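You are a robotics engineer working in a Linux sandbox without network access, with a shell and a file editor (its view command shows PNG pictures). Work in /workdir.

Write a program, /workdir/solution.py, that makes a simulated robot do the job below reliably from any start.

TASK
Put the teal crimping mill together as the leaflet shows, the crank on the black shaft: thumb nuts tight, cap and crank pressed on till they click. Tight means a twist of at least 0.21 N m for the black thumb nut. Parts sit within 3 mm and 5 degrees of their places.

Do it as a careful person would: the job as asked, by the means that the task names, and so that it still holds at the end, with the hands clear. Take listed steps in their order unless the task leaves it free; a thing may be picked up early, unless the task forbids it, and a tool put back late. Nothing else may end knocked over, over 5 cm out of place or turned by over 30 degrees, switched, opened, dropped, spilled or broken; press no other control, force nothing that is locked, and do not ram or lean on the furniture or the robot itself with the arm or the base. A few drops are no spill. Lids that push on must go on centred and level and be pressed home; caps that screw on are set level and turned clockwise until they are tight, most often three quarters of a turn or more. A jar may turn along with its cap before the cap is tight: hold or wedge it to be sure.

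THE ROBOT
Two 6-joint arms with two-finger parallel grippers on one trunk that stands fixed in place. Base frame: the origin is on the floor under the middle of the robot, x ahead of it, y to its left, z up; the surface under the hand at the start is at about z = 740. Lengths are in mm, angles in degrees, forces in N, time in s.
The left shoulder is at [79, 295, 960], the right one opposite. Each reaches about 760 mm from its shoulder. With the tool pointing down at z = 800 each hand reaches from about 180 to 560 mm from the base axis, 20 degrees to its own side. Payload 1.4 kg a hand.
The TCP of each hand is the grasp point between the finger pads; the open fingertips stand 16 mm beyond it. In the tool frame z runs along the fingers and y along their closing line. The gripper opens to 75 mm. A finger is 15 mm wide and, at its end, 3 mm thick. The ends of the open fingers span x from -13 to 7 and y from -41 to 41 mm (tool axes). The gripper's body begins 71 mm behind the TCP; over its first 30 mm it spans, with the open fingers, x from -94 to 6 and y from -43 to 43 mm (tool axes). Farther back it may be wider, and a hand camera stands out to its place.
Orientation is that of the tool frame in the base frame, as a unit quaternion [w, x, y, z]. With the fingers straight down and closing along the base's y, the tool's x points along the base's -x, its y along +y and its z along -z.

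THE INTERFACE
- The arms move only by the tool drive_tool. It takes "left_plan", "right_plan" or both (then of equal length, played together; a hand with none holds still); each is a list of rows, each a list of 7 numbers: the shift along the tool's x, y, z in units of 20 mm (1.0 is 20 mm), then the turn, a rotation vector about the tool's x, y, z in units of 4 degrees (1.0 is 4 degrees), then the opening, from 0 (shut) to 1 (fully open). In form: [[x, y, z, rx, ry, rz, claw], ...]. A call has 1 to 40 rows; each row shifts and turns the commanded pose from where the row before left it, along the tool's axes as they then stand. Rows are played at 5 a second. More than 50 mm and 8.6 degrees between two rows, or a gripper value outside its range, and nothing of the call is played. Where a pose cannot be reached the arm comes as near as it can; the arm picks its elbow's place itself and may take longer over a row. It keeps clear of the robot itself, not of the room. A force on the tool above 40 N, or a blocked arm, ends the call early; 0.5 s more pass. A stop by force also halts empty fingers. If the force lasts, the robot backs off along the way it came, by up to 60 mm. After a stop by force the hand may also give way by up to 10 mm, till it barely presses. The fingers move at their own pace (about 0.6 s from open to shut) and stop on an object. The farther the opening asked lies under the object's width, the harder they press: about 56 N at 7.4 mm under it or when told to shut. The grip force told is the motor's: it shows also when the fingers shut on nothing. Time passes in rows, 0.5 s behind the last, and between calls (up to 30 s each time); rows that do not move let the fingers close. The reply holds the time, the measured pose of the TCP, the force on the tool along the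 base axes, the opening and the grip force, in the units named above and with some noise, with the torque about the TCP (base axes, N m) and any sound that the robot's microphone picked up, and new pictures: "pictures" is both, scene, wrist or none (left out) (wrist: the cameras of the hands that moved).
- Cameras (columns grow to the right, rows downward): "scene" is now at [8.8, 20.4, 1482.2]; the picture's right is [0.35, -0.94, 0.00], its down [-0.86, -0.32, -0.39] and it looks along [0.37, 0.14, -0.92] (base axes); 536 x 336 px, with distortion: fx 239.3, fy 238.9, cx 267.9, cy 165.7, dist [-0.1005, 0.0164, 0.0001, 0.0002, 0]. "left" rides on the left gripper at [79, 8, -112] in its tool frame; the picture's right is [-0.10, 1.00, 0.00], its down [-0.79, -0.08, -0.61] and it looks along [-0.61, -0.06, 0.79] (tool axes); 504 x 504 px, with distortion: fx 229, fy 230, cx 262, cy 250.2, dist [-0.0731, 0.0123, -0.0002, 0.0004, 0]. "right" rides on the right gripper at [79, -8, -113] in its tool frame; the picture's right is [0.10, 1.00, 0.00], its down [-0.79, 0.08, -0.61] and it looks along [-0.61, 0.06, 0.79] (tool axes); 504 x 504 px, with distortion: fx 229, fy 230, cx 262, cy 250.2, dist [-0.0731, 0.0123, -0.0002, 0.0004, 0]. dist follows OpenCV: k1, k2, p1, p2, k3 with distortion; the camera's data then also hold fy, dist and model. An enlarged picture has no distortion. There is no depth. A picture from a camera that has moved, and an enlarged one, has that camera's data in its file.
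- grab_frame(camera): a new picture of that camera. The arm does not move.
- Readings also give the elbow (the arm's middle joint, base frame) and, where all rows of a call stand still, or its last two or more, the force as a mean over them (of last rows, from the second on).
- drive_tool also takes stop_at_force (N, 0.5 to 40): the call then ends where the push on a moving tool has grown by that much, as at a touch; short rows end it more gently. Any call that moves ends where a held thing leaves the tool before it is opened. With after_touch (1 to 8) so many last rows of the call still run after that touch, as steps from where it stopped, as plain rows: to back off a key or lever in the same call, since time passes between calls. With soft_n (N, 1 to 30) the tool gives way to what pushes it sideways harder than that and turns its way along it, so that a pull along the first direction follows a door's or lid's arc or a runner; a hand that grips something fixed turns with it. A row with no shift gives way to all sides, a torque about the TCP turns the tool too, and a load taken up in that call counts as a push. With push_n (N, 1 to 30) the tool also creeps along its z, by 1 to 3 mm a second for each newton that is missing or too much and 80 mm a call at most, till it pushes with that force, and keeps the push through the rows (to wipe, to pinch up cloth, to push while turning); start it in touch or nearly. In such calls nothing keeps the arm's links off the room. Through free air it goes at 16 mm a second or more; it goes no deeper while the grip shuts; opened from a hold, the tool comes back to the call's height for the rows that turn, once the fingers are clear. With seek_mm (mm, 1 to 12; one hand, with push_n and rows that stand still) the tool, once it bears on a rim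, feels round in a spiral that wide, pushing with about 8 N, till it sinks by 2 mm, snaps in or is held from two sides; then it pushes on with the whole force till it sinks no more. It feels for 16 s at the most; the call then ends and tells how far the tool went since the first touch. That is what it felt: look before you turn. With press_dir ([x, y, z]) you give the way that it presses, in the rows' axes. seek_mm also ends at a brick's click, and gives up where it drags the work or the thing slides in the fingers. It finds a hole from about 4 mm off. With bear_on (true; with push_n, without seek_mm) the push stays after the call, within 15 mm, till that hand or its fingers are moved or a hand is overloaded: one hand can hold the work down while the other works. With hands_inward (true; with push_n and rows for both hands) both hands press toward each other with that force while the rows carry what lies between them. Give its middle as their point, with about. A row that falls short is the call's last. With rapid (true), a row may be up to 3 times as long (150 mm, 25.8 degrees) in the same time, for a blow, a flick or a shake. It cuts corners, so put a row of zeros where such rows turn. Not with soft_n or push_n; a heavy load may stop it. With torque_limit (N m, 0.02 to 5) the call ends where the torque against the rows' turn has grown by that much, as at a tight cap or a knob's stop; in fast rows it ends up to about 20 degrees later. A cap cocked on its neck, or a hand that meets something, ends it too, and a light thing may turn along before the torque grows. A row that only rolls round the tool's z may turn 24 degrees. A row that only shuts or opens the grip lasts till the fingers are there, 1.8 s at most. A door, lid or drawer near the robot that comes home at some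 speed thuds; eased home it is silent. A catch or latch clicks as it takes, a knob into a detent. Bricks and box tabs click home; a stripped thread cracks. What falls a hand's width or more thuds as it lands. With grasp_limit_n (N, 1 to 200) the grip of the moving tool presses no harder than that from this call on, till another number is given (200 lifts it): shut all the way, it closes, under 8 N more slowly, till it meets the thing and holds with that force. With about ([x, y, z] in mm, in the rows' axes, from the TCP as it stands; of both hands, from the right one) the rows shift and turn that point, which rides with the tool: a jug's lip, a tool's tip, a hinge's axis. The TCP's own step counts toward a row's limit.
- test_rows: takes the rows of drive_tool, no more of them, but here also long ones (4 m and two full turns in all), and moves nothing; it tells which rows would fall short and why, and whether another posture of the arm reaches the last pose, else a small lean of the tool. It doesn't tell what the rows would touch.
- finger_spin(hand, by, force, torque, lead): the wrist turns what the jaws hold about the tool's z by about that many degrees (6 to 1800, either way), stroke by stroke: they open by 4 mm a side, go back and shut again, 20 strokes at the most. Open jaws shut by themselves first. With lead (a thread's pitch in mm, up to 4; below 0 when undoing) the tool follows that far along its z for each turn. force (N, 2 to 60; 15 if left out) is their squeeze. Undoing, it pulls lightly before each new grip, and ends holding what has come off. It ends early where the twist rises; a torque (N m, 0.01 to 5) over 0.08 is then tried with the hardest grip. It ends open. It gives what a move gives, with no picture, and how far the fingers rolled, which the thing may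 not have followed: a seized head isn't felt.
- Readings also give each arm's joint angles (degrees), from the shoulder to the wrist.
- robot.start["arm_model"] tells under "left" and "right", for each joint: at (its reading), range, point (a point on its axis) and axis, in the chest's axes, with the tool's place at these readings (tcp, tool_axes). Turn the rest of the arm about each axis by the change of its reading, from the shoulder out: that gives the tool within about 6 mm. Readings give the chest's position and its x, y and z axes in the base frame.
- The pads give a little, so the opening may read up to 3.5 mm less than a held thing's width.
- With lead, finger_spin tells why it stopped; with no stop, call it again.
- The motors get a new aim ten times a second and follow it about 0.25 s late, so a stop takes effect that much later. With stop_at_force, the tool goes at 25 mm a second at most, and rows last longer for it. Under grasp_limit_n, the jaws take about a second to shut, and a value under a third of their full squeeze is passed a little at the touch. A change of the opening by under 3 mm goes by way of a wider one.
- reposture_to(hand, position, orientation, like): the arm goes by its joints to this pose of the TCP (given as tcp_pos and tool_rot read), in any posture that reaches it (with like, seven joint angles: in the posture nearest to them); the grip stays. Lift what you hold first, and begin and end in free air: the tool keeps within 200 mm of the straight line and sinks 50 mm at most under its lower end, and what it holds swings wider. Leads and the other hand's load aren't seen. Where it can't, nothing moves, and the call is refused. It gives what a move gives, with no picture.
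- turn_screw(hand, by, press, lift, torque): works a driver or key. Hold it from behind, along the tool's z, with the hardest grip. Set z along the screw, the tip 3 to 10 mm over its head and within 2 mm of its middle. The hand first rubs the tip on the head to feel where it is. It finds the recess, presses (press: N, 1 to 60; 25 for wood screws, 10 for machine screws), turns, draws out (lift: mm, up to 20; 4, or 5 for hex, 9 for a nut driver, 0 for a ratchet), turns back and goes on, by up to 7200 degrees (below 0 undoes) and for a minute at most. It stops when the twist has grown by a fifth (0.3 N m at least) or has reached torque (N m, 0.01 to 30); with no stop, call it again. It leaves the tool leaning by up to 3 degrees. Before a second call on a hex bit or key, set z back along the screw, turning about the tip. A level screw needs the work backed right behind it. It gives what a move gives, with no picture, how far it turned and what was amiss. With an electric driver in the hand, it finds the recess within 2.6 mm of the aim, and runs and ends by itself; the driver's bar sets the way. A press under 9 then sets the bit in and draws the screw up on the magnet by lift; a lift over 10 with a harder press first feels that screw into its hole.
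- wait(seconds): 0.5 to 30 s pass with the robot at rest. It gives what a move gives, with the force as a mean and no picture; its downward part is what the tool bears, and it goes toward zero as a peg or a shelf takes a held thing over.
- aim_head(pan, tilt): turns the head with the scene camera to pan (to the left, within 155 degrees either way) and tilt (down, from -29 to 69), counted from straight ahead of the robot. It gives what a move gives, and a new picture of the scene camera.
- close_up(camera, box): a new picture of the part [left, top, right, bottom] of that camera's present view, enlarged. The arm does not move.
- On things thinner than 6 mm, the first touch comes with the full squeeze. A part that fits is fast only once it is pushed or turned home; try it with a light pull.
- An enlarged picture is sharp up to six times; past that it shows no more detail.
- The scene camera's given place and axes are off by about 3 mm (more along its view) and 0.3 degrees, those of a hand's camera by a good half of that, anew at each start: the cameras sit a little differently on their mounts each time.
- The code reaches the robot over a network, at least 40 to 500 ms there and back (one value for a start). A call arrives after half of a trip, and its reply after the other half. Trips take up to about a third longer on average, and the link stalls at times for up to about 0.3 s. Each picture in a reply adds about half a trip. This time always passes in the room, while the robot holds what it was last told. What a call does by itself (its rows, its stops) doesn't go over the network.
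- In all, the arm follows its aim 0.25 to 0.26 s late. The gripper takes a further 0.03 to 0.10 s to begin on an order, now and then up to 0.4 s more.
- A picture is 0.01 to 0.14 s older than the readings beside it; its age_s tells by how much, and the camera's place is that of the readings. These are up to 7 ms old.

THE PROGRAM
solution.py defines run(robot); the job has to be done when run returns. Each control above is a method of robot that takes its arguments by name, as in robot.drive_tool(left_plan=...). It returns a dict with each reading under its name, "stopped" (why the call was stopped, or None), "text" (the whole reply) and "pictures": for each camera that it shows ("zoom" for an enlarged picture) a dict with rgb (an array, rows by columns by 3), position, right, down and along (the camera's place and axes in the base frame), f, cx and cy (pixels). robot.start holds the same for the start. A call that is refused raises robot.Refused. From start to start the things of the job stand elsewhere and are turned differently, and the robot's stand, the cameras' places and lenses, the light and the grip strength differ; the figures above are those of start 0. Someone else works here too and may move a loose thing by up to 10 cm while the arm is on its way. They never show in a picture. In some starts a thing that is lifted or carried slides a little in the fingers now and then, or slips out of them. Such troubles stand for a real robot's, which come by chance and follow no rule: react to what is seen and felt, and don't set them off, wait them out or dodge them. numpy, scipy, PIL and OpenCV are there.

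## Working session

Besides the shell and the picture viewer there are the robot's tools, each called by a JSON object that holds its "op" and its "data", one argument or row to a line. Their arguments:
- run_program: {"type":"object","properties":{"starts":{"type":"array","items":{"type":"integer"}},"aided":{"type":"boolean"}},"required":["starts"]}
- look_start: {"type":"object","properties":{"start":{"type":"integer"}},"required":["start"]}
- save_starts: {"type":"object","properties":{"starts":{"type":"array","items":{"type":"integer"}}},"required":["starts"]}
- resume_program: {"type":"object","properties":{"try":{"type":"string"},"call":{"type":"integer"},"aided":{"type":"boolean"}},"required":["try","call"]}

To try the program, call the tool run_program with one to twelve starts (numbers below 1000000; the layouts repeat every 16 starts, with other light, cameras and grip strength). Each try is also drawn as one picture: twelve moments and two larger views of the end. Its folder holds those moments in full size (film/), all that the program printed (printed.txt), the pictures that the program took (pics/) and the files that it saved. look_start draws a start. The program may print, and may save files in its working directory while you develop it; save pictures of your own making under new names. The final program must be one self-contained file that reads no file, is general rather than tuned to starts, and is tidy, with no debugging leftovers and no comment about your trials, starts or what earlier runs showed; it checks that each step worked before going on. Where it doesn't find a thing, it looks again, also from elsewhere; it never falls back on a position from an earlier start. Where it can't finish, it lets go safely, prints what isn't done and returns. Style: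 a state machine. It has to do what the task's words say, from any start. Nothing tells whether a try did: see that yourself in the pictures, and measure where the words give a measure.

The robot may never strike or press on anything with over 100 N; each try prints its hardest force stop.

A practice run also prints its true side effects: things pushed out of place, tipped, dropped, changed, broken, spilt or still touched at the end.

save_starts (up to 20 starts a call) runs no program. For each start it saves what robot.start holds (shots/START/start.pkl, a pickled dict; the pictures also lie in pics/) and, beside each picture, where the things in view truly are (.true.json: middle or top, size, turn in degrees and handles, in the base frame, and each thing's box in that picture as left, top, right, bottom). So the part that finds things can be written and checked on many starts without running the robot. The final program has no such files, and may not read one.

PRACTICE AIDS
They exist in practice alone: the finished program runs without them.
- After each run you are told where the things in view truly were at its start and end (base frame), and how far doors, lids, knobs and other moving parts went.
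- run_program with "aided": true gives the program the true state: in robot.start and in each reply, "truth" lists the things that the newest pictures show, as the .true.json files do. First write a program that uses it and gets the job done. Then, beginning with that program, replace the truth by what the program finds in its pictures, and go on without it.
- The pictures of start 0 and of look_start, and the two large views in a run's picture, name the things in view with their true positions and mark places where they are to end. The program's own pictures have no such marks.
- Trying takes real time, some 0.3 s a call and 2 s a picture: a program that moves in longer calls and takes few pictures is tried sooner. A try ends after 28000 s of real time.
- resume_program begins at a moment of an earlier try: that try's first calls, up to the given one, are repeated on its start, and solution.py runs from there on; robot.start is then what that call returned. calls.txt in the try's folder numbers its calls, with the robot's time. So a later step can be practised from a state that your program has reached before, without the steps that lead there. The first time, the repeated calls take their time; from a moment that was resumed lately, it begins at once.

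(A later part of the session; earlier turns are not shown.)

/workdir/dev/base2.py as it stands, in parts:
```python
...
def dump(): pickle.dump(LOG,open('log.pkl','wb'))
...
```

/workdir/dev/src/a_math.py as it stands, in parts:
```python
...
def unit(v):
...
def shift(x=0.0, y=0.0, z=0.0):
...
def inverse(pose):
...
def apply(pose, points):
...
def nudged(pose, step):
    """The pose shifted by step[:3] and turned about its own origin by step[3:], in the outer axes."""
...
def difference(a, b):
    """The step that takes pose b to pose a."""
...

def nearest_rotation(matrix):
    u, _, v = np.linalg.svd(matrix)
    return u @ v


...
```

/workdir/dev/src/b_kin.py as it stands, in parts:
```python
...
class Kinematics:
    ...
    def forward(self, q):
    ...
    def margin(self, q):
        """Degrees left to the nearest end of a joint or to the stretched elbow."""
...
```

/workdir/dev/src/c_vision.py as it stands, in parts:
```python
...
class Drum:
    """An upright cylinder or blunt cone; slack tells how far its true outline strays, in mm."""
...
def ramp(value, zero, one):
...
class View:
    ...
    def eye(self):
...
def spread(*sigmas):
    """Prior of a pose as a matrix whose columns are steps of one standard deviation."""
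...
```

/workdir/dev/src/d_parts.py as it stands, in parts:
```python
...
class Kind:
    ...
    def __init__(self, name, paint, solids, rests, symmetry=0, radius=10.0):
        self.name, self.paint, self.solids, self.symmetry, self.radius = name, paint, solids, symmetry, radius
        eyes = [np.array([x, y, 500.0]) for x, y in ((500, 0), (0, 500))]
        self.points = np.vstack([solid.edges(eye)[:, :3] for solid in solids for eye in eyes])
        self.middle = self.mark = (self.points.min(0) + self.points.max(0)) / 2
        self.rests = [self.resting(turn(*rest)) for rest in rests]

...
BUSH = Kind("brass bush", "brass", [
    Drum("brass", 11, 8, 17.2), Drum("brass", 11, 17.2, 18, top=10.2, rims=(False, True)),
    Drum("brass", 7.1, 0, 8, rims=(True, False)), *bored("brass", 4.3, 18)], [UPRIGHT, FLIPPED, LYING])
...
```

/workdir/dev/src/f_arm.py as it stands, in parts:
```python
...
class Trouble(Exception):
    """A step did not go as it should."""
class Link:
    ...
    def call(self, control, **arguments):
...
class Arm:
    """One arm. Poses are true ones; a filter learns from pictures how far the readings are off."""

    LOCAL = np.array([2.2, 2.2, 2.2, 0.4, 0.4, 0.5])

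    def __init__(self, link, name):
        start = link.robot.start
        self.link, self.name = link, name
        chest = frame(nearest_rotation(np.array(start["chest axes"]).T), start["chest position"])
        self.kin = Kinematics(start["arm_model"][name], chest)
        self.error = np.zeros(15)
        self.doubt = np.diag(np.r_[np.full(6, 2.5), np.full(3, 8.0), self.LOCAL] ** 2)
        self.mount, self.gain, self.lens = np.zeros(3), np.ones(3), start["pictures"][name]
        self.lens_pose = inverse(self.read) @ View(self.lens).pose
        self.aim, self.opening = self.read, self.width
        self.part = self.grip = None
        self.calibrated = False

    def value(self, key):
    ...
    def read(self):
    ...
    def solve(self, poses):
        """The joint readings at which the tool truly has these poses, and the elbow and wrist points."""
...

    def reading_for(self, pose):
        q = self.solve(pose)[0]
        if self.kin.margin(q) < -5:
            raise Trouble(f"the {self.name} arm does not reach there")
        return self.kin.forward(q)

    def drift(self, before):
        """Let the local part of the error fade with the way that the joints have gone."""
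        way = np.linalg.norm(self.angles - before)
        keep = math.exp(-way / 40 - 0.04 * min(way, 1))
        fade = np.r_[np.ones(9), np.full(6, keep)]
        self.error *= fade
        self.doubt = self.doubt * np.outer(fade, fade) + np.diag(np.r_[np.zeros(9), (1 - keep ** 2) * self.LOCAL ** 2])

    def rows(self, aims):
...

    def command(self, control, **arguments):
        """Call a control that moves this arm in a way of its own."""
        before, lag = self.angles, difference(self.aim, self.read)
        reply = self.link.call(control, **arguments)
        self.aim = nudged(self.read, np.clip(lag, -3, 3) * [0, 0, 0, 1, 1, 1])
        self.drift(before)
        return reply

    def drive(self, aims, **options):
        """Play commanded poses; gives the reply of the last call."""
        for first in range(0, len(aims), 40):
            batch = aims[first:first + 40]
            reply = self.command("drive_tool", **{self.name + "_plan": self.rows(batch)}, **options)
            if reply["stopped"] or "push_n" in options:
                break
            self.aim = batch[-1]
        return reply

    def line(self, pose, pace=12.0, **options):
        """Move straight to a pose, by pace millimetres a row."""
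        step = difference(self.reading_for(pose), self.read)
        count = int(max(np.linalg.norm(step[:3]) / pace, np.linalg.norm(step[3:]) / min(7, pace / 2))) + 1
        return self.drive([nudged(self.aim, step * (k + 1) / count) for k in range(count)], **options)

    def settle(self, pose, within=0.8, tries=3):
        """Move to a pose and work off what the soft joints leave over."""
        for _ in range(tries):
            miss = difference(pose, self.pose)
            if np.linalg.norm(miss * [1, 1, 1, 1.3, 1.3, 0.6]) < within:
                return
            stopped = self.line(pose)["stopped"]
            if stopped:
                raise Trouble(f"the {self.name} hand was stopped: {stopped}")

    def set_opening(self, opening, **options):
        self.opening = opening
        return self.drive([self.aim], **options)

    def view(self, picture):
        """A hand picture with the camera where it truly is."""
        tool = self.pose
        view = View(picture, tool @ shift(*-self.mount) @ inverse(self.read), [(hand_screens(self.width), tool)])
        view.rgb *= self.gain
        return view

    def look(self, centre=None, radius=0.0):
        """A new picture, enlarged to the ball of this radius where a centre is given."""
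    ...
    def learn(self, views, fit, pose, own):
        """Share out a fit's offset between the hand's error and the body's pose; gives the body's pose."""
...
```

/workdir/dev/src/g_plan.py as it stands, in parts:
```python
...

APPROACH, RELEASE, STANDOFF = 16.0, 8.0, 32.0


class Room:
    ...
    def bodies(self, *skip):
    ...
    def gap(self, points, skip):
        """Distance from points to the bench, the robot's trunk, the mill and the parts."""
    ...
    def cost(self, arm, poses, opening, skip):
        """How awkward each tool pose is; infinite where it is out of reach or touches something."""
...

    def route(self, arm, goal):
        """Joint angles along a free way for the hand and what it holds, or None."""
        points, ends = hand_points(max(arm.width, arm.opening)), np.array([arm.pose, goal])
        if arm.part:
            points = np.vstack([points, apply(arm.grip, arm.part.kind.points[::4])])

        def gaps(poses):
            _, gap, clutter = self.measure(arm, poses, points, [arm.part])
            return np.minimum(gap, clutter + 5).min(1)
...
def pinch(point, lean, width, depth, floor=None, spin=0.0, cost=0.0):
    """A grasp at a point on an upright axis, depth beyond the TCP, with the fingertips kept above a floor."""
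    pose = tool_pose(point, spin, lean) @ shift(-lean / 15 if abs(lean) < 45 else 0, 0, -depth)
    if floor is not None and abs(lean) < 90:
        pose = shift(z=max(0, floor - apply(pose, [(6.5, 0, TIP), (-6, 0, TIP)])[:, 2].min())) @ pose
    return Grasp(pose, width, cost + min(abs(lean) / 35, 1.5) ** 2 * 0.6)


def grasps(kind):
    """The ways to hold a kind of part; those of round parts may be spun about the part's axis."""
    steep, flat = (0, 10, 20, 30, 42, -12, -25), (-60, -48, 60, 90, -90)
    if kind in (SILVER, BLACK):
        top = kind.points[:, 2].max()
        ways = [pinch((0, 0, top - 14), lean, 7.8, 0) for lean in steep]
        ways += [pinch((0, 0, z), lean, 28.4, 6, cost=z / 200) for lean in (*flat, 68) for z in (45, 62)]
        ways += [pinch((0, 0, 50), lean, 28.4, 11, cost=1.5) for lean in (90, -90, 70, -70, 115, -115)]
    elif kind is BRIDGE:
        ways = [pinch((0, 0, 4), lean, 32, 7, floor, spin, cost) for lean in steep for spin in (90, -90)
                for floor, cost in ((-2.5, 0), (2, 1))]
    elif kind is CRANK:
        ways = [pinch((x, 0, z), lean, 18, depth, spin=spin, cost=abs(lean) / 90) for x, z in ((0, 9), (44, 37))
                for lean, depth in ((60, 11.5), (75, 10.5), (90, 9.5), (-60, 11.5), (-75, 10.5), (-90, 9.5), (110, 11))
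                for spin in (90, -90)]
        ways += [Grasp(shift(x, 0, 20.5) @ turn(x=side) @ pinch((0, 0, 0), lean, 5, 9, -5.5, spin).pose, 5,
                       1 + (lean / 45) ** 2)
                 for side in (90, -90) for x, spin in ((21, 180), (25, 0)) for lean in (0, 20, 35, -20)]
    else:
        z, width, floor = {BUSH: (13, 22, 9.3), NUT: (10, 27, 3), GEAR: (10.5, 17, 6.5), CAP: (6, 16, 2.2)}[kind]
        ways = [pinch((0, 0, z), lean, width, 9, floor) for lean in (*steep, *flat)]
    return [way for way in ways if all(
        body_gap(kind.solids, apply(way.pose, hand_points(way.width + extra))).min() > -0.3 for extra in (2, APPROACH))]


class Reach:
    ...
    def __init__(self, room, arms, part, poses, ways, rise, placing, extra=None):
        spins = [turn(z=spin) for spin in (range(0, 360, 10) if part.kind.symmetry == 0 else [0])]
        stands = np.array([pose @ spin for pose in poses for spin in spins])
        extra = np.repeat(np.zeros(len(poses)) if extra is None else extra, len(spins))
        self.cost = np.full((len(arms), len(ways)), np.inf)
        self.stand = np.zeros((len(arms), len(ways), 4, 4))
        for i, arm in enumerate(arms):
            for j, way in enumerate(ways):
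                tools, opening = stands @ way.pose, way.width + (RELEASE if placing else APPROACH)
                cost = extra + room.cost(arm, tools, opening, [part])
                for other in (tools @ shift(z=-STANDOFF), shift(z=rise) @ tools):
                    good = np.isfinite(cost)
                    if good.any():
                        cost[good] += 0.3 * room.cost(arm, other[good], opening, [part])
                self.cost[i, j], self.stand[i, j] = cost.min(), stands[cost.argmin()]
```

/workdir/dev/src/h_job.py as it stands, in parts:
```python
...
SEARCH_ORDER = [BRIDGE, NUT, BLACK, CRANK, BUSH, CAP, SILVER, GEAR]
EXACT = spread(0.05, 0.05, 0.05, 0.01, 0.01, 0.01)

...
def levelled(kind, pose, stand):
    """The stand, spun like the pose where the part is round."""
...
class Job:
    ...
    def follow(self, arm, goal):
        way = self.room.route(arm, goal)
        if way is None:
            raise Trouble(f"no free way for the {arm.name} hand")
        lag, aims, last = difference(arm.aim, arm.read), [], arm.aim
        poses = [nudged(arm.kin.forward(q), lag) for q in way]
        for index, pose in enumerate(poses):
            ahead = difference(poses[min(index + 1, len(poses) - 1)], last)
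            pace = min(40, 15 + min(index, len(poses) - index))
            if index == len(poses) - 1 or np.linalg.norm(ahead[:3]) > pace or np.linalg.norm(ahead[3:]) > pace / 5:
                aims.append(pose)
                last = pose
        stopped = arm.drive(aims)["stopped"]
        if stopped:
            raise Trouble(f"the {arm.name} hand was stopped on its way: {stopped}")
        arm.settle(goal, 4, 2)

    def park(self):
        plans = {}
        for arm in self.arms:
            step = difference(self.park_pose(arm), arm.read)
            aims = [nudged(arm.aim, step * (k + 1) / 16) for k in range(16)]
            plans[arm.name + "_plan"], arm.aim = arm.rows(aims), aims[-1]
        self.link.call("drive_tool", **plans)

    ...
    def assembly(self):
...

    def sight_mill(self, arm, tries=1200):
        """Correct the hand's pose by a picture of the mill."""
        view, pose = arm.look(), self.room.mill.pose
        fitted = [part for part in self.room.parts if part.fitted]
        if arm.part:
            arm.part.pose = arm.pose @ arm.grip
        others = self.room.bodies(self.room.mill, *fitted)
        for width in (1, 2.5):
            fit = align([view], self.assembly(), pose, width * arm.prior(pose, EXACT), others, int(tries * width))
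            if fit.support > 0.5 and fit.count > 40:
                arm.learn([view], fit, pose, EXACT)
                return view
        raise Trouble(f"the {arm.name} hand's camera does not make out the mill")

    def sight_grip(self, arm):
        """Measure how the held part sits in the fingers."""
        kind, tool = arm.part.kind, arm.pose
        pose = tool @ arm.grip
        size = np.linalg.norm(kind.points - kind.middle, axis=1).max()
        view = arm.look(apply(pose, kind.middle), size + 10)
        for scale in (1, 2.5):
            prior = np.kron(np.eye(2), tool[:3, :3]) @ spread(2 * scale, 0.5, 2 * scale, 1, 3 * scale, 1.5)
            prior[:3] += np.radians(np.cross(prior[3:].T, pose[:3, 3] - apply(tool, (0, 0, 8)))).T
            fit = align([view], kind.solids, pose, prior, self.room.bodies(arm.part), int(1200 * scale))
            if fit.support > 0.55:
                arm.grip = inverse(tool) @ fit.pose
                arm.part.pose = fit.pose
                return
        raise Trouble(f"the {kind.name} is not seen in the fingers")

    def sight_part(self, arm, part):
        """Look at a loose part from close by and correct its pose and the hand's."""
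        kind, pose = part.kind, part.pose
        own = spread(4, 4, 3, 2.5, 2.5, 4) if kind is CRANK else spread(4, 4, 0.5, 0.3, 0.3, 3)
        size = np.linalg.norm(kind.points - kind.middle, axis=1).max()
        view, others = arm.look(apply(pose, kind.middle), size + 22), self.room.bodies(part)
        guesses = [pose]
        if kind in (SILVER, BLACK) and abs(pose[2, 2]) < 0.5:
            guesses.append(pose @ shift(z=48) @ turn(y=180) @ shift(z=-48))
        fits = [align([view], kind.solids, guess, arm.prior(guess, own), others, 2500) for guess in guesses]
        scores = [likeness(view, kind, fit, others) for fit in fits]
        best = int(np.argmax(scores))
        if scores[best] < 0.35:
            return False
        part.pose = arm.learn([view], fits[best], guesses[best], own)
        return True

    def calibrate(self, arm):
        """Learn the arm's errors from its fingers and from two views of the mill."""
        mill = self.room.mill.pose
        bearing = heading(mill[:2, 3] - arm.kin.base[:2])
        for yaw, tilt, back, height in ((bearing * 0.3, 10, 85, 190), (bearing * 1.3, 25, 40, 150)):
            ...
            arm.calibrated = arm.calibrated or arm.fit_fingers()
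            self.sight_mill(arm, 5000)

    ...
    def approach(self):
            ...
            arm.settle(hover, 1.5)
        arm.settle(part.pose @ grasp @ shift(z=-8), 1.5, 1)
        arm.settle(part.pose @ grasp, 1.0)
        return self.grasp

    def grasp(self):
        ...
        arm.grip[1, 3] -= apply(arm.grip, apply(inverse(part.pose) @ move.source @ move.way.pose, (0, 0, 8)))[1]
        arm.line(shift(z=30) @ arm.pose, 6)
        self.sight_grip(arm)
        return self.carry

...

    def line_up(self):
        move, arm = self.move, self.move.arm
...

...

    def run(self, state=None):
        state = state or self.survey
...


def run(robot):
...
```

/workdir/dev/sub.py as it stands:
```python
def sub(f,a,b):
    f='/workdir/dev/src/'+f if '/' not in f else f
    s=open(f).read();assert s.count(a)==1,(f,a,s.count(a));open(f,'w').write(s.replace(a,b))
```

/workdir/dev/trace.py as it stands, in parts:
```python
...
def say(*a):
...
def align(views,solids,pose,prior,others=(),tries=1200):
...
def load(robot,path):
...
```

```bash
cd /workdir
python - <<'E'
import sys;sys.path.insert(0,'dev')
from sub import sub
sub('d_parts.py','Drum("brass", 11, 8, 17.2), Drum("brass", 11, 17.2, 18, top=10.2,','Drum("brass", 11, 8, 17.45), Drum("brass", 11, 17.45, 18, top=10.45,')
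s=open('dev/src/f_arm.py').read()
a=s.index('    def reading_for(self, pose):');b=s.index('    def drift(self')
s=s[:a]+s[b:]
a=s.index('    def command(self');b=s.index('    def view(self, picture)')
s=s[:a]+'''    def command(self, control, **arguments):
        """Call a control that moves this arm in a way of its own."""
        before = self.angles
        reply = self.link.call(control, **arguments)
        self.aim, self.astray = self.read, True
        self.drift(before)
        return reply

    def drive(self, aims, **options):
        """Play commanded poses; gives why they were stopped, or None."""
        astray = self.astray
        for first in range(0, len(aims), 40):
            batch = aims[first:first + 40]
            reply = self.command("drive_tool", **{self.name + "_plan": self.rows(batch)}, **options)
            if reply["stopped"] or "push_n" in options:
                return reply["stopped"]
            self.aim, self.astray = batch[-1], astray
        return None

    def glide(self, knots, free=True, **options):
        """Pass through joint angles, leading each joint by its sag and its friction."""
        aims, first, last = [], self.angles, self.angles
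        for q in knots:
            self.play, last = np.clip(self.play + (q - last) / 0.12, -1, 1), q
            aims += steps(aims[-1] if aims else self.aim, self.kin.forward(q + self.sag + self.PLAY * self.play), 45, 8)
        stopped = self.drive(aims, **options)
        if stopped and not options:
            raise Trouble(f"the {self.name} hand was stopped: {stopped}")
        if free and not stopped:
            self.sag += (last - self.angles) * (1 if self.astray or np.abs(last - first).max() > 8 else 0.6)
            self.astray = False
        return stopped

    def line(self, *poses, pace=8.0, free=True, **options):
        """Move along straight lines through poses, by pace millimetres a row."""
        way = [self.pose]
        for pose in poses:
            way += steps(way[-1], pose, pace, min(7, pace))
        knots = self.solve(np.array(way[1:]))[0]
        if self.kin.margin(knots).min() < -3:
            raise Trouble(f"the {self.name} arm does not reach there")
        return self.glide(knots, free, **options)

    def settle(self, pose, within=1.0, tries=3):
        """Move to a pose in free air and work off what the soft joints leave over."""
        for _ in range(tries):
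            if np.linalg.norm(difference(pose, self.pose)) > within:
                self.line(pose)

    def set_opening(self, opening, **options):
        self.opening = opening
        self.drive([self.aim], **options)

'''+s[b:]
s=s.replace('''    LOCAL = np.array([2.2, 2.2, 2.2, 0.4, 0.4, 0.5])
''','''    LOCAL = np.array([2.2, 2.2, 2.2, 0.4, 0.4, 0.5])
    PLAY = np.array([0.13, 0.36, 0.24, 0.27, 0.06, 0.2])
''').replace('''        self.aim, self.opening = self.read, self.width
''','''        self.aim, self.opening, self.astray = self.read, self.width, True
        self.sag, self.play = np.zeros(6), np.zeros(6)
''')
open('dev/src/f_arm.py','w').write(s)
sub('a_math.py','''def nearest_rotation''','''def steps(a, b, length, degrees):
    """Poses from after a up to b, no farther apart than the length and the degrees."""
    step = difference(b, a)
    count = int(max(np.linalg.norm(step[:3]) / length, np.linalg.norm(step[3:]) / degrees)) + 1
    return [nudged(a, step * (k + 1) / count) for k in range(count)]


def nearest_rotation''')

s=open('dev/src/h_job.py').read()
a=s.index('        lag, aims, last = difference(arm.aim');b=s.index('    def park(self)')
s=s[:a]+'''        knots, last, poses = [], arm.read, [arm.kin.forward(q) for q in way]
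        for index, q in enumerate(way):
            ahead = difference(poses[min(index + 1, len(way) - 1)], last)
            pace = min(38, 12 + min(index, len(way) - index))
            if index == len(way) - 1 or np.linalg.norm(ahead[:3]) > pace or np.linalg.norm(ahead[3:]) > pace / 5.2:
                knots.append(q)
                last = poses[index]
        arm.glide(knots)
        arm.settle(goal, 4, 2)

'''+s[b:]
a=s.index('    def sight_mill');b=s.index('    def sight_part')
s=s[:a]+'''    def sight_mill(self, arm, views, tries=1200):
        """Correct the hand's pose by pictures of the mill."""
        pose, fitted = self.room.mill.pose, [part for part in self.room.parts if part.fitted]
        if arm.part:
            arm.part.pose = arm.pose @ arm.grip
        others, fits = self.room.bodies(self.room.mill, *fitted), []
        for width in (1, 2.5):
            if not fits or fits[0].support < 0.55:
                prior = width * arm.prior(pose, EXACT)
                fits.append(align(views, self.assembly(), pose, prior, others, int(tries * width)))
        fit = max(fits, key=lambda fit: fit.support)
        if fit.support < 0.42 or fit.count < 40:
            raise Trouble(f"the {arm.name} hand's camera does not make out the mill")
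        arm.learn(views, fit, pose, EXACT)

    def sight_grip(self, arm, views):
        """Measure how the held part sits in the fingers; a small tilt of a small part cannot be told."""
        kind, tool = arm.part.kind, arm.pose
        pose = tool @ arm.grip
        bias = arm.depth_bias * unit(pose[:3, 3] - views[0].eye)
        seen, fits = shift(*-bias) @ pose, []
        for sigmas in ((2.5, 0.7, 2.5, 0.2, 0.2, 0.2), (4, 0.7, 4, 1.2, 6, 1.5)):
            prior = np.kron(np.eye(2), tool[:3, :3]) @ spread(*sigmas)
            prior[:3] += np.radians(np.cross(prior[3:].T, seen[:3, 3] - apply(tool, (0, 0, 8)))).T
            fits.append(align(views, kind.solids, seen, prior, self.room.bodies(arm.part), 1500))
        tilted = np.linalg.norm(difference(fits[1].pose, seen)[3:]) > 45 / kind.size
        fit = fits[int(fits[1].support > fits[0].support + (-0.03 if tilted else 0.15))]
        if fit.support < 0.45:
            raise Trouble(f"the {kind.name} is not seen in the fingers")
        arm.part.pose = shift(*bias) @ fit.pose
        arm.grip = inverse(tool) @ arm.part.pose

    def sight_both(self, arm):
        """Look at the held part and at the mill; gives the line of sight to the part's foot."""
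        kind, pose = arm.part.kind, arm.pose @ arm.grip
        views = [arm.look(), arm.look(apply(pose, (0, 0, 8)), 30)]
        self.sight_mill(arm, views)
        self.sight_grip(arm, views if kind.size > 30 else views[::-1])
        return unit(arm.part.pose[:3, 3] - views[0].eye)

'''+s[b:]
s=s.replace('self.sight_mill(arm, 5000)','self.sight_mill(arm, [arm.look()], 5000)')
s=s.replace('''        size = np.linalg.norm(kind.points - kind.middle, axis=1).max()
        view, others = arm.look(apply(pose, kind.middle), size + 22)''','''        view, others = arm.look(apply(pose, kind.middle), kind.size + 22)''')
s=s.replace('''        arm.settle(part.pose @ grasp @ shift(z=-8), 1.5, 1)
        arm.settle(part.pose @ grasp, 1.0)''','''        arm.line(part.pose @ grasp @ shift(z=-14), pace=6)
        arm.line(part.pose @ grasp, pace=4)
        arm.settle(part.pose @ grasp, 1.5, 2)''')
s=s.replace('''        arm.line(shift(z=30) @ arm.pose, 6)
        self.sight_grip(arm)''','''        arm.depth_bias, arm.astray = 0.0, True
        arm.line(shift(z=30) @ arm.pose, pace=6)
        self.sight_grip(arm, [arm.look(apply(arm.pose @ arm.grip, part.kind.middle), part.kind.size + 10)])''')
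a=s.index('    def line_up(self):');b=s.index('    def run(self, state')
s=s[:a]+'''    def offset(self):
        """The step from its target to where the held part is."""
        held = self.move.arm.pose @ self.move.arm.grip
        return difference(held, levelled(self.move.part.kind, held, self.move.target))

    def above(self, height, aside=(0, 0)):
        """The tool pose that holds the part so far above its target."""
        arm = self.move.arm
        stand = levelled(arm.part.kind, arm.pose @ arm.grip, self.move.target)
        return shift(*aside, height) @ stand @ inverse(arm.grip)

    def line_up(self):
        arm, slide = self.move.arm, self.step.slide
        for _ in range(3):
            self.sight_both(arm)
            far = np.linalg.norm(self.offset() * [1, 1, 0, 2, 2, 1]) > 6
            arm.line(self.above(slide + 10), pace=4)
            if not far:
                break
        arm.line(self.above(slide + 4), pace=3)
        return self.insert

    def insert(self):
        arm, slide = self.move.arm, self.step.slide
        aside, way, misses = np.zeros(2), [], 0
        while misses < len(PROBES):
            depth = max(min(self.offset()[2], slide) - 10, -4)
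            arm.line(*way, self.above(depth, aside), pace=2, free=False)
            way = []
            if 0 < depth and self.offset()[2] < depth + 5:
                continue
            if misses % 3 == 0 or self.offset()[2] < slide - 3:
                sight = self.sight_both(arm)
                rise = slide - self.offset()[2]
                if abs(rise) < 3 and arm.part.kind.size < 70:
                    arm.depth_bias += rise / sight[2]
                    arm.grip = inverse(arm.pose) @ shift(*sight * rise / sight[2]) @ arm.pose @ arm.grip
            miss = self.offset()
            say('      miss', miss, 'bias', arm.depth_bias)
            if miss[2] < 2.5:
                return self.release
            aside += 0.7 * (PROBES[max(misses - 1, 0)] - miss[:2]) + PROBES[misses] - PROBES[max(misses - 1, 0)]
            way = [self.above(miss[2] + 2, miss[:2]), self.above(miss[2] + 6, aside)]
            misses += 1
        raise Trouble(f"the {arm.part.kind.name} does not go into its place")

    def release(self):
        move, arm = self.move, self.move.arm
        arm.line(arm.pose, free=False)
        arm.set_opening(move.way.width + RELEASE)
        arm.part, arm.astray = None, True
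        arm.line(arm.pose @ shift(z=-STANDOFF), pace=5)
        move.part.pose, move.part.fitted = move.target, True
        self.done.append(self.todo.pop(0))
        return self.plan

'''+s[b:]
s=s.replace('''EXACT = spread(''','''PROBES = np.array([(0, 0)] * 3 + [0.55 * math.sqrt(k) * np.array([math.cos(2.4 * k), math.sin(2.4 * k)])
                                  for k in range(2, 18)])
EXACT = spread(''')
open('dev/src/h_job.py','w').write(s)
sub('d_parts.py','''        self.rests = [self''','''        self.size = np.linalg.norm(self.points - self.middle, axis=1).max()
        self.rests = [self''')
sub('f_arm.py','''        self.part = self.grip = None
''','''        self.part, self.grip, self.depth_bias = None, None, 0.0
''')
sub('g_plan.py','min(abs(lean) / 35, 1.5) ** 2 * 0.6','min(abs(lean - UPRIGHT_WRIST) / 30, 1.5) ** 2 * 0.6')
sub('g_plan.py','APPROACH, RELEASE, STANDOFF = 16.0, 8.0, 32.0\n','APPROACH, RELEASE, STANDOFF = 16.0, 8.0, 32.0\nUPRIGHT_WRIST = 12.0\n')
sub('g_plan.py','(0, 10, 20, 30, 42, -12, -25)','(12, 0, 22, 32, 44, -12, -25)')
sub('g_plan.py','''                self.cost[i, j], self.stand''','''                cost += room.blindness(tools @ arm.lens_pose, apply(stands[0], part.kind.middle), [part])
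                self.cost[i, j], self.stand''')
sub('g_plan.py','''    def route(self''','''    def blindness(self, cameras, spot, skip):
        """For each camera pose, the cost of things that stand in its line of sight to a spot."""
        rays = spot + unit(cameras[:, None, :3, 3] - spot) * np.arange(28, 130, 8)[:, None]
        return 3 * ramp(self.gap(rays, skip).min(1), 8, 0)

    def route(self''')
E
dev/dbgmk.sh
```

```text
(no output)
```

{"op": "run_program", "data": {
  "starts": [1],
  "aided": true
}}

```text
start 1: the program ran to its end; ended at 131 s after 58 calls; force stops 0; side effects: rib bush0 is still touched; picture: runs/016_start1/film.png
truly, at the start (base frame, mm): brass bush middle [375.0, 348.0, 749.0], turned 104.0 degrees; silver shafted roller middle [279.0, 211.0, 754.0], turned 151.0 degrees; nylon gear middle [312.0, -57.0, 748.0], turned 68.0 degrees; brass bush middle [593.0, 41.0, 749.0], turned 128.0 degrees; black shafted roller middle [523.0, 290.0, 808.0], turned -64.0 degrees; nylon gear middle [421.0, -97.0, 748.0], turned -76.0 degrees; bridge bar middle [546.0, -179.0, 762.0], turned -97.0 degrees; black thumb nut middle [309.0, 82.0, 748.0], turned 67.0 degrees; black thumb nut middle [388.0, 51.0, 748.0], turned 175.0 degrees; red shaft cap middle [401.0, 125.0, 746.0], turned 85.0 degrees; red crank middle [302.0, -197.0, 749.0], turned -1.0 degrees; roller block middle [538.0, 258.0, 753.0], turned -64.0 degrees; parts board middle [520.0, -175.0, 752.0], turned -97.0 degrees; pink crepe daisy middle [463.0, 460.0, 781.0], turned -90.0 degrees; large petal middle [354.0, -410.0, 767.0], turned 0.0 degrees; name plate middle [348.0, 515.0, 769.0], turned -90.0 degrees
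truly, at the end (base frame, mm): brass bush middle [481.0, 57.0, 765.0], turned -40.0 degrees; silver shafted roller middle [279.0, 211.0, 754.0], turned 151.0 degrees; nylon gear middle [312.0, -57.0, 748.0], turned 68.0 degrees; brass bush middle [593.0, 41.0, 749.0], turned 128.0 degrees; black shafted roller middle [523.0, 290.0, 808.0], turned -64.0 degrees; nylon gear middle [421.0, -97.0, 748.0], turned -76.0 degrees; bridge bar middle [546.0, -179.0, 762.0], turned -97.0 degrees; black thumb nut middle [309.0, 82.0, 748.0], turned 67.0 degrees; black thumb nut middle [388.0, 51.0, 748.0], turned 175.0 degrees; red shaft cap middle [401.0, 125.0, 746.0], turned 85.0 degrees; red crank middle [302.0, -197.0, 749.0], turned -1.0 degrees; roller block middle [538.0, 258.0, 753.0], turned -64.0 degrees; parts board middle [520.0, -175.0, 752.0], turned -97.0 degrees; leaflet middle [764.0, 65.0, 873.0], turned -97.0 degrees; large petal middle [354.0, -480.0, 767.0], turned 0.0 degrees; large petal middle [354.0, -550.0, 767.0], turned 0.0 degrees
crashed
```

```bash
cd /workdir; cat > dev/tr.sh <<'E'
#!/bin/bash
# show the trace of the last (or given) run from a pattern on
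cd /workdir; d=${2:-$(ls -d runs/* | tail -1)}; echo $d
sed -n "/${1:-.}/,\$p" $d/trace.txt | sed -E 's/ +/ /g; s/\[ /[/g; s/ \]/]/g; s/drive_ //; s/sight_//; s/-0\. /0 /g; s/-0\.\]/0]/g; s/([0-9])\.( |\])/\1\2/g' | cut -c1-${W:-220}
E
chmod +x dev/tr.sh; dev/tr.sh approach
```

```text
runs/016_start1
approach [13] t=36 brass bush (left)
 014 l n19 F [-0.2 0.7 0.8] w 38.0
 015_1 part sup 0.60 n95 d [-2.5 0 1.6 0.2 0 -0.4]
 016 l n3 F [1.3 -0.2 -0.1] w 38.0
 017 l n4 F [-1.4 0.8 0.3] w 38.0
 = off target [-103.5 294.3 -8.2 0.1 0 0]
 truth [375.0, 348.0, 749.0] tilt 0 yaw 104.0 z [740.0, 758.0] believed [372.1 351.9 749.1]
grasp [17] t=45 brass bush (left)
 018 l n1 F [-0.5 0.2 0.9] w 20.2
 019 l n6 F [0 -0.3 -1.1] w 20.2
 020_1 grip sup 0.74 n74 d [0.6 -1 -1 0.1 0 0]
 020_2 grip sup 0.81 n74 d [0.5 -0.8 -1.1 0.6 0.2 -0.1]
 = off target [-102.7 292.4 18.9 0.2 0 0] grip [-2.1 -0.7 0.3 0 -0.2 0]
 truth [375.0, 347.0, 777.0] tilt 0 yaw 104.0 z [767.0, 786.0] believed [372.9 350 776.2]
carry [20] t=48 brass bush (left)
 021 l n31 F [-1.6 1.5 0] w 20.2
 = off target [-1.4 0.8 22.2 0 0.2 0] grip [-2.1 -0.7 0.3 0 -0.2 0]
line_up [21] t=56 brass bush (left)
 023_1 mill sup 0.67 n295 d [0.5 1.5 -0.1 0.1 0.6 0.3]
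 023_2 grip sup 0.77 n146 d [1.4 -0.2 -0.2 0 -0.1 0]
 023_3 grip sup 0.75 n146 d [1.6 -0.3 -0.2 -0.2 -0.6 0.2]
 024 l n2 F [-0.8 0.2 -0.5] w 20.2
 025 l n3 F [0.7 -0.7 0.9] w 20.2
 = off target [0.9 0.1 13.7 0 -0.2 0] grip [-1.1 0.4 0.5 -0.1 -0.1 0]
 truth [480.0, 56.0, 771.0] tilt 1 yaw -40.0 z [762.0, 780.0] believed [476.6 57.6 771]
insert [25] t=59 brass bush (left)
 026 l n8 F [-4.2 1.3 4.3] w 20.2
 028_1 mill sup 0.59 n237 d [-0.2 -0.2 -0.1 0 0.1 -0.2]
 028_2 grip sup 0.74 n140 d [-0.2 -0.1 0.7 0 0 0]
 028_3 grip sup 0.75 n140 d [-0.1 0 0.8 0.1 0 0]
 miss [1.3 0.6 8 0 -0.1 0] bias -0.7079856143258894
 029 l n13 F [-2.7 1 4.5] w 20.2
 miss [-0.2 0.5 8.1 0 0 0] bias -0.7079856143258894
 030 l n14 F [0.4 0.4 4.6] w 20.2
 miss [-0.5 -0.7 8.6 -0.1 -0.2 0] bias -0.7079856143258894
 031 l n14 F [-5 1.5 5.3] w 20.2
 033_1 mill sup 0.56 n257 d [-0.4 -0.2 -0.4 0.2 0 0]
 033_2 grip sup 0.80 n132 d [0.7 1.1 -0.4 0 0 0]
 033_3 grip sup 0.77 n132 d [0.8 1.2 -0.3 0.2 -0.2 0]
 miss [0.6 0 8 -0.1 -0.1 0] bias -0.7088660581978714
 034 l n14 F [-1.7 1.4 4.6] w 20.2
 miss [0.8 -0.8 8.1 -0.1 -0.3 0] bias -0.7088660581978714
 035 l n14 F [-0.9 0.3 5.1] w 20.2
 miss [0.9 0.7 8.4 0.1 -0.1 0] bias -0.7088660581978714
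 036 l n14 F [0.5 -0.7 5.4] w 20.2
 038_1 mill sup 0.55 n242 d [-0.3 -1 0.2 -0.1 0.1 0]
 038_2 grip sup 0.75 n134 d [-0.5 -0.8 0 0 0 0]
 038_3 grip sup 0.73 n134 d [-0.5 -0.8 0 0 0.1 0]
 miss [0.2 0 8 0.2 -0.1 0] bias -0.5997441864214069
 039 l n13 F [-3.6 3.3 5.8] w 20.2
 miss [-0.7 -2 8 0.1 0.2 0] bias -0.5997441864214069
 040 l n14 F [-0.6 0.5 5] w 20.2
 miss [0.1 1.9 8.1 0.1 0.3 0] bias -0.5997441864214069
 041 l n14 F [-1.5 0.7 5.7] w 20.2
 043_1 mill sup 0.56 n245 d [-0.4 -0.5 0.1 0 0.1 -0.1]
 043_2 grip sup 0.79 n140 d [0 -0.2 0 0 0 0]
 043_3 grip sup 0.79 n140 d [0.1 -0.1 0.1 0.1 -0.2 0]
 miss [0.8 -0.2 8 -0.1 0 0] bias -0.7753240664002423
 044 l n14 F [0.2 -1 5.1] w 20.2
 miss [2.3 -0.5 8.2 -0.2 -0.1 0] bias -0.7753240664002423
 045 l n16 F [-1.2 0.2 5.5] w 20.2
 miss [-1.9 0.5 8.1 0 0 0] bias -0.7753240664002423
 046 l n13 F [-0.3 -0.1 6] w 20.1
 048_1 mill sup 0.56 n247 d [0.4 0.5 0.1 0 0 0]
 048_2 grip sup 0.80 n132 d [-0.2 0.2 0.3 0 0 0]
 048_3 grip sup 0.80 n132 d [-0.2 0.1 0.2 -0.2 0 0]
 miss [2 -3 8 -0.2 -0.4 0] bias -0.5613039357224199
 049 l n16 F [-1.6 -0.5 7.1] w 20.1
 miss [0.1 2.1 8.1 0.2 0.2 0] bias -0.5613039357224199
 050 l n15 F [-0.2 0.5 6.3] w 20.1
 miss [-0.8 0.1 8.1 0.3 -0.2 0] bias -0.5613039357224199
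 051 l n14 F [0.3 0.5 5.9] w 20.1
 053_1 mill sup 0.56 n239 d [0.5 0.3 -0.1 0 0 0]
 053_2 grip sup 0.49 n150 d [-0.5 -1.6 0.1 0 0 0]
 053_3 grip sup 0.47 n150 d [-0.5 -1.8 -0.1 -0.6 0.1 0.6]
 miss [2.7 -2.9 8 0.3 -0.3 0] bias -0.3748942918191479
 054 l n16 F [0.7 -1.6 6.5] w 20.1
 miss [-0.7 2.4 8 0.1 -0.2 0] bias -0.3748942918191479
 055 l n14 F [-1.7 1 5] w 20.1
 miss [0.7 -0.6 7.8 0.2 -0.2 0] bias -0.3748942918191479
 056 l n14 F [-1.6 1.8 4] w 20.1
 058_1 mill sup 0.57 n235 d [-0.2 -0.1 0.1 0 0.1 -0.1]
 058_2 grip sup 0.80 n132 d [0.7 1.8 -0.2 0 0 0]
 058_3 grip sup 0.79 n132 d [0.6 1.7 -0.2 -0.2 0.3 -0.2]
 miss [3.1 2.1 8 0.3 -0.3 0] bias -1.018994981766351
Traceback (most recent call last):
 File "solution.py", line 1594, in run
 else: Job(robot).run()
 ~~~~~~~~~~~~~~^^
 File "solution.py", line 1515, in run
 state = state()
 File "solution.py", line 1559, in g
 r=f(self);m=self.move
 File "solution.py", line 1500, in insert
 raise Trouble(f"the {arm.part.kind.name} does not go into its place")
dbgmod.Trouble: the brass bush does not go into its place
```

```bash
cd /workdir/runs/016_start1/ov; python /workdir/dev/mont.py /tmp/m.png 3 1 023_2* 028_2* 033_2* 038_2* 053_2* 038_1*
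```

```text
(no output)
```

View /tmp/m.png

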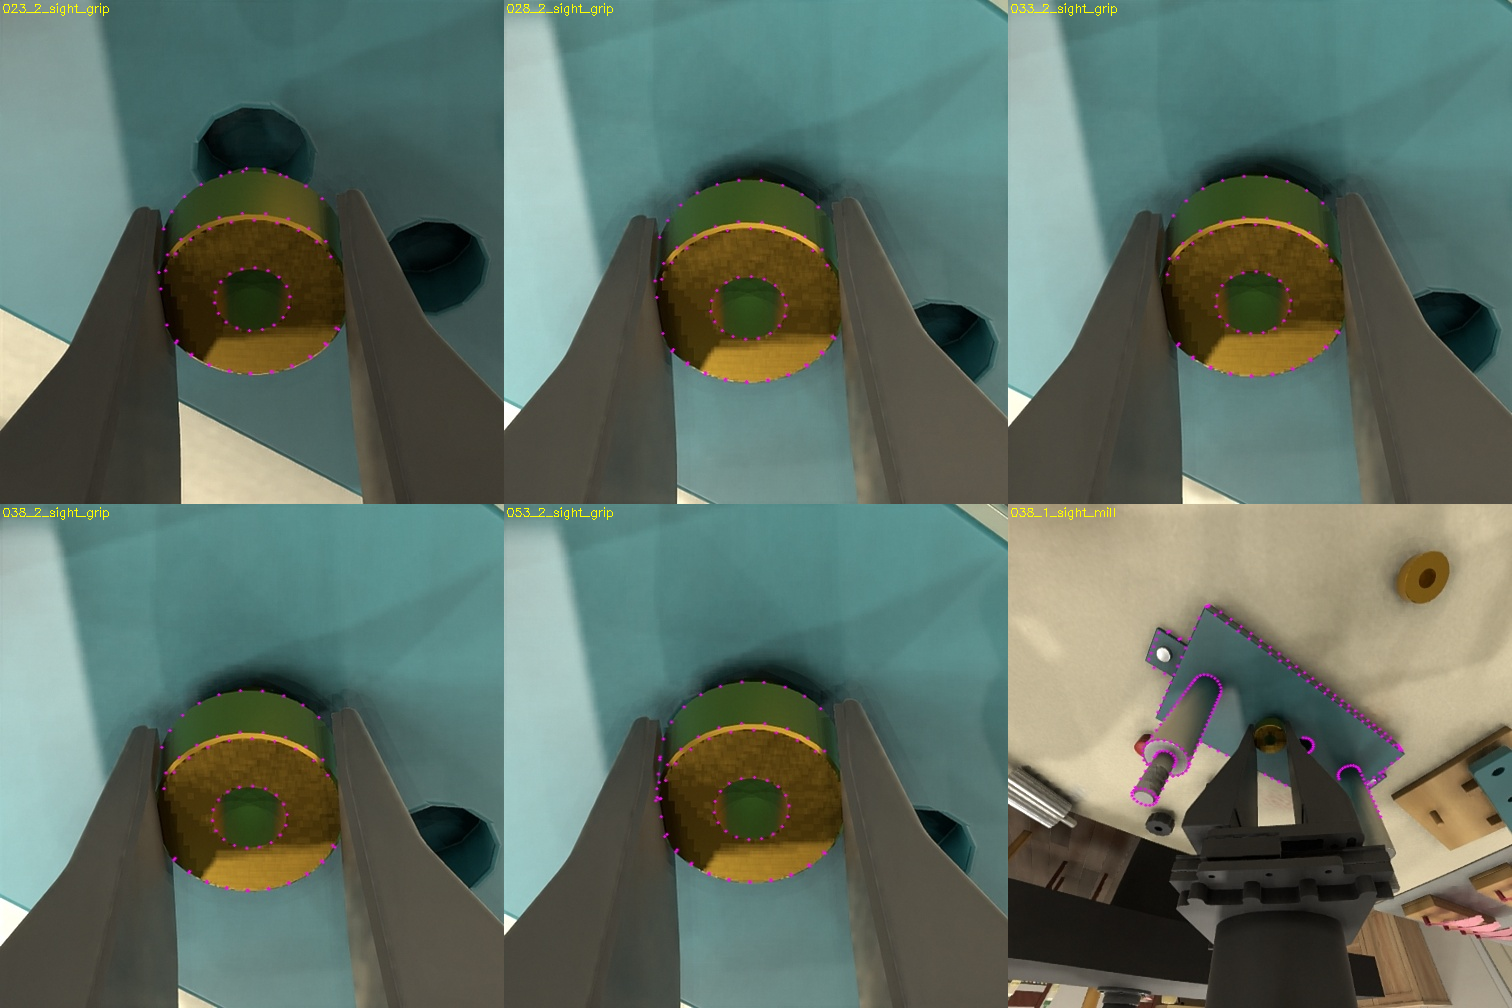

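```bash
cd /workdir/runs/016_start1; ls pics | tail -12 | tr '\n' ' '; sed -n '28,34p' calls.txt | cut -c1-200; python - <<'E'
import json,glob
for f in sorted(glob.glob('pics/*.json'))[-10:]:
    d=json.load(open(f));print(f,d['position'],d['right'],d['along'],d.get('age_s'),d['f'],d['cx'],d['cy'])
E
```

```text
058_left.json 058_left.png 059_zoom.json 059_zoom.png 064_left.json 064_left.png 065_zoom.json 065_zoom.png 071_left.json 071_left.png 072_zoom.json 072_zoom.png 28 61.7 s close_up
29 65.8 s drive_tool
30 69.3 s drive_tool
31 72.7 s drive_tool
32 72.7 s grab_frame
33 72.9 s close_up
34 77.5 s drive_tool
pics/045_left.json [542.8, 105.4, 888.0] [0.5869, -0.8092, 0.0248] [-0.5045, -0.3895, -0.7706] 0.033 229.0 262.0 250.2
pics/046_zoom.json [542.8, 105.4, 888.1] [0.5869, -0.8092, 0.0248] [-0.5045, -0.3895, -0.7706] 0.03 1281.1 248.8 391.8
pics/051_left.json [543.6, 104.9, 887.8] [0.5841, -0.8112, 0.0269] [-0.5077, -0.391, -0.7677] 0.029 229.0 262.0 250.2
pics/052_zoom.json [543.6, 104.9, 887.8] [0.5841, -0.8112, 0.027] [-0.5076, -0.391, -0.7677] 0.049 1286.5 246.1 386.0
pics/058_left.json [544.1, 103.7, 888.1] [0.5871, -0.8088, 0.034] [-0.5008, -0.396, -0.7696] 0.03 229.0 262.0 250.2
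pics/059_zoom.json [544.1, 103.7, 888.1] [0.5871, -0.8088, 0.0341] [-0.5008, -0.396, -0.7696] 0.047 1285.1 244.8 385.2
pics/064_left.json [546.2, 104.2, 888.4] [0.5872, -0.809, 0.0261] [-0.5011, -0.3887, -0.7731] 0.034 229.0 262.0 250.2
pics/065_zoom.json [545.6, 103.0, 889.0] [0.5857, -0.81, 0.0272] [-0.5011, -0.3883, -0.7733] 0.031 1285.1 246.9 383.6
pics/071_left.json [545.5, 107.8, 888.1] [0.5887, -0.808, 0.0261] [-0.5013, -0.3902, -0.7723] 0.039 229.0 262.0 250.2
pics/072_zoom.json [545.5, 107.8, 888.2] [0.5887, -0.808, 0.0262] [-0.5013, -0.3902, -0.7723] 0.046 1293.3 237.9 374.9
```

```bash
cd /workdir; cat > /tmp/exp.py <<'E'
def experiment(job):
    _J[0]=job;move,arm=job.move,job.move.arm;L=[]
    def rec(tag):
        L.append((tag,arm.kin.solve(arm.aim)[0],arm.kin.solve(arm.read)[0],arm.value('joint angles'),arm.aim,arm.read,arm.value('wrist_force'),job.link.reading['t']))
    arm.line(shift(z=15)@arm.pose,pace=6);rec('start')
    r=job.link.call('grab_frame',camera='left');say(list(r))
    def step(v,n,tag,hold=0):
        a=arm.aim;arm.drive([shift(*(np.array(v)*(k+1)/n))@a for k in range(n)]+[shift(*v)@a]*hold);rec(tag)
    def wait():
        job.link.call('wait',seconds=.5);rec(' wait')
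    for k in range(2):
        step((0,0,-12),6,'d6');wait();wait();wait();step((0,0,12),6,'u6');wait();wait()
    for k in range(4):
        step((0,0,-1.5),1,'z',0);wait();wait()
    for k in range(6):
        step((0,0,-1.5),1,'zh4',4)
    pickle.dump(L,open('L.pkl','wb'))
E
dev/dbgmk.sh runs/016_start1/st/25_insert.pkl /tmp/exp.py
cat > /tmp/show.py <<'E'
import pickle,numpy as np,glob
np.set_printoptions(precision=2,suppress=True,linewidth=200,floatmode='fixed',sign=' ')
d=sorted(glob.glob('/workdir/runs/*'))[-1]
L=pickle.load(open(d+'/L.pkl','rb'))
a0,r0=L[0][1],L[0][2]
for tag,a,r,ja,A,R,F,t in L: print(f'{tag:5s} {t:.1f}','lag',(a-r)[:5],'xyz',np.round(R[:3,3]-L[0][5][:3,3],1))
E
```

```text
(no output)
```

{"op": "resume_program", "data": {
  "try": "runs/016_start1",
  "call": 25
}}

```text
start 1: the program ran to its end; ended at 100 s after 34 calls; force stops 0; side effects: rib bush0 is still touched; picture: runs/017_start1/film.png
truly, at the start (base frame, mm): brass bush middle [375.0, 348.0, 749.0], turned 104.0 degrees; silver shafted roller middle [279.0, 211.0, 754.0], turned 151.0 degrees; nylon gear middle [312.0, -57.0, 748.0], turned 68.0 degrees; brass bush middle [593.0, 41.0, 749.0], turned 128.0 degrees; black shafted roller middle [523.0, 290.0, 808.0], turned -64.0 degrees; nylon gear middle [421.0, -97.0, 748.0], turned -76.0 degrees; bridge bar middle [546.0, -179.0, 762.0], turned -97.0 degrees; black thumb nut middle [309.0, 82.0, 748.0], turned 67.0 degrees; black thumb nut middle [388.0, 51.0, 748.0], turned 175.0 degrees; red shaft cap middle [401.0, 125.0, 746.0], turned 85.0 degrees; red crank middle [302.0, -197.0, 749.0], turned -1.0 degrees; roller block middle [538.0, 258.0, 753.0], turned -64.0 degrees; parts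 board middle [520.0, -175.0, 752.0], turned -97.0 degrees; pink crepe daisy middle [463.0, 460.0, 781.0], turned -90.0 degrees; large petal middle [354.0, -410.0, 767.0], turned 0.0 degrees; name plate middle [348.0, 515.0, 769.0], turned -90.0 degrees
truly, at the end (base frame, mm): brass bush middle [483.0, 56.0, 777.0], turned -40.0 degrees; silver shafted roller middle [279.0, 211.0, 754.0], turned 151.0 degrees; nylon gear middle [312.0, -57.0, 748.0], turned 68.0 degrees; brass bush middle [593.0, 41.0, 749.0], turned 128.0 degrees; black shafted roller middle [523.0, 290.0, 808.0], turned -64.0 degrees; nylon gear middle [421.0, -97.0, 748.0], turned -76.0 degrees; bridge bar middle [546.0, -179.0, 762.0], turned -97.0 degrees; black thumb nut middle [309.0, 82.0, 748.0], turned 67.0 degrees; black thumb nut middle [388.0, 51.0, 748.0], turned 175.0 degrees; red shaft cap middle [401.0, 125.0, 746.0], turned 85.0 degrees; red crank middle [302.0, -197.0, 749.0], turned -1.0 degrees; roller block middle [538.0, 258.0, 753.0], turned -64.0 degrees; parts board middle [520.0, -175.0, 752.0], turned -97.0 degrees; leaflet middle [764.0, 65.0, 873.0], turned -97.0 degrees; large petal middle [354.0, -480.0, 767.0], turned 0.0 degrees; large petal middle [354.0, -550.0, 767.0], turned 0.0 degrees
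```

```bash
cd /workdir; python /tmp/show.py; grep stopped runs/017*/trace.txt | head -2
```

```text
start 60.6 lag [-0.07 -0.82 -0.27  0.40 -0.06] xyz [ 0.00  0.00  0.00]
d6    62.6 lag [-0.03  0.02  0.22 -0.26 -0.01] xyz [ 2.00 -1.10 -3.20]
 wait 63.6 lag [-0.02  0.04  0.20 -0.27 -0.01] xyz [ 2.00 -1.00 -3.10]
 wait 64.7 lag [-0.01  0.05  0.17 -0.24 -0.01] xyz [ 2.00 -0.90 -3.20]
 wait 65.8 lag [-0.01  0.05  0.17 -0.24 -0.01] xyz [ 2.00 -0.90 -3.20]
u6    67.6 lag [-0.05 -0.53 -0.62  0.45 -0.06] xyz [-0.60  0.60  0.90]
 wait 68.7 lag [-0.04 -0.56 -0.59  0.46 -0.06] xyz [-0.50  0.60  0.70]
 wait 69.8 lag [-0.04 -0.55 -0.58  0.45 -0.06] xyz [-0.50  0.60  0.80]
d6    71.5 lag [-0.02  0.28 -0.17 -0.13 -0.01] xyz [ 1.30 -0.50 -2.80]
 wait 72.6 lag [-0.01  0.29 -0.20 -0.12 -0.01] xyz [ 1.30 -0.40 -2.80]
 wait 73.7 lag [-0.01  0.29 -0.21 -0.10 -0.01] xyz [ 1.30 -0.40 -2.90]
 wait 74.8 lag [-0.01  0.29 -0.21 -0.10 -0.01] xyz [ 1.30 -0.40 -2.90]
u6    76.6 lag [-0.03 -0.51 -0.47  0.45 -0.09] xyz [ 0.20  0.40  1.70]
 wait 77.6 lag [-0.03 -0.51 -0.47  0.45 -0.09] xyz [ 0.20  0.40  1.70]
 wait 78.7 lag [-0.03 -0.53 -0.40  0.40 -0.09] xyz [ 0.30  0.30  1.80]
z     79.5 lag [-0.07 -0.43 -0.32  0.23 -0.09] xyz [ 0.10  0.10  1.40]
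 wait 80.6 lag [-0.03 -0.43 -0.23  0.13 -0.09] xyz [ 0.40  0.30  1.80]
 wait 81.7 lag [-0.03 -0.43 -0.23  0.13 -0.09] xyz [ 0.40  0.30  1.80]
z     82.5 lag [-0.06 -0.36 -0.03 -0.14 -0.09] xyz [ 0.40  0.00  1.70]
 wait 83.5 lag [-0.07 -0.38  0.00 -0.15 -0.09] xyz [ 0.40 -0.10  1.70]
 wait 84.6 lag [-0.07 -0.38  0.00 -0.15 -0.09] xyz [ 0.40 -0.10  1.70]
z     85.4 lag [-0.01 -0.23  0.10 -0.24 -0.12] xyz [ 1.20  0.00  1.80]
 wait 86.5 lag [-0.01 -0.23  0.10 -0.24 -0.12] xyz [ 1.20  0.00  1.80]
 wait 87.5 lag [-0.02 -0.21  0.06 -0.22 -0.12] xyz [ 1.10  0.00  1.80]
z     88.3 lag [ 0.04 -0.17  0.06 -0.26 -0.12] xyz [ 1.30  0.40  0.60]
 wait 89.4 lag [ 0.01 -0.16  0.09 -0.30 -0.12] xyz [ 1.20  0.20  0.80]
 wait 90.5 lag [ 0.01 -0.17  0.09 -0.29 -0.12] xyz [ 1.20  0.20  0.70]
zh4   92.1 lag [ 0.05  0.06 -0.45  0.11 -0.05] xyz [ 0.70  0.70 -1.20]
zh4   93.7 lag [ 0.05  0.09 -0.17 -0.20 -0.05] xyz [ 1.00  0.50 -1.30]
zh4   95.5 lag [ 0.07  0.21 -0.24 -0.10 -0.08] xyz [ 1.50  0.50 -2.10]
zh4   97.1 lag [ 0.07 -0.04  0.13 -0.37 -0.05] xyz [ 1.60  0.30 -4.10]
zh4   98.7 lag [ 0.05 -0.14  0.30 -0.38 -0.14] xyz [ 2.20  0.00 -5.60]
zh4   100.2 lag [ 0.03  0.04  0.19 -0.19 -0.11] xyz [ 2.60 -0.60 -6.10]
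['stopped', 'text', 'taken', 'pictures']
```

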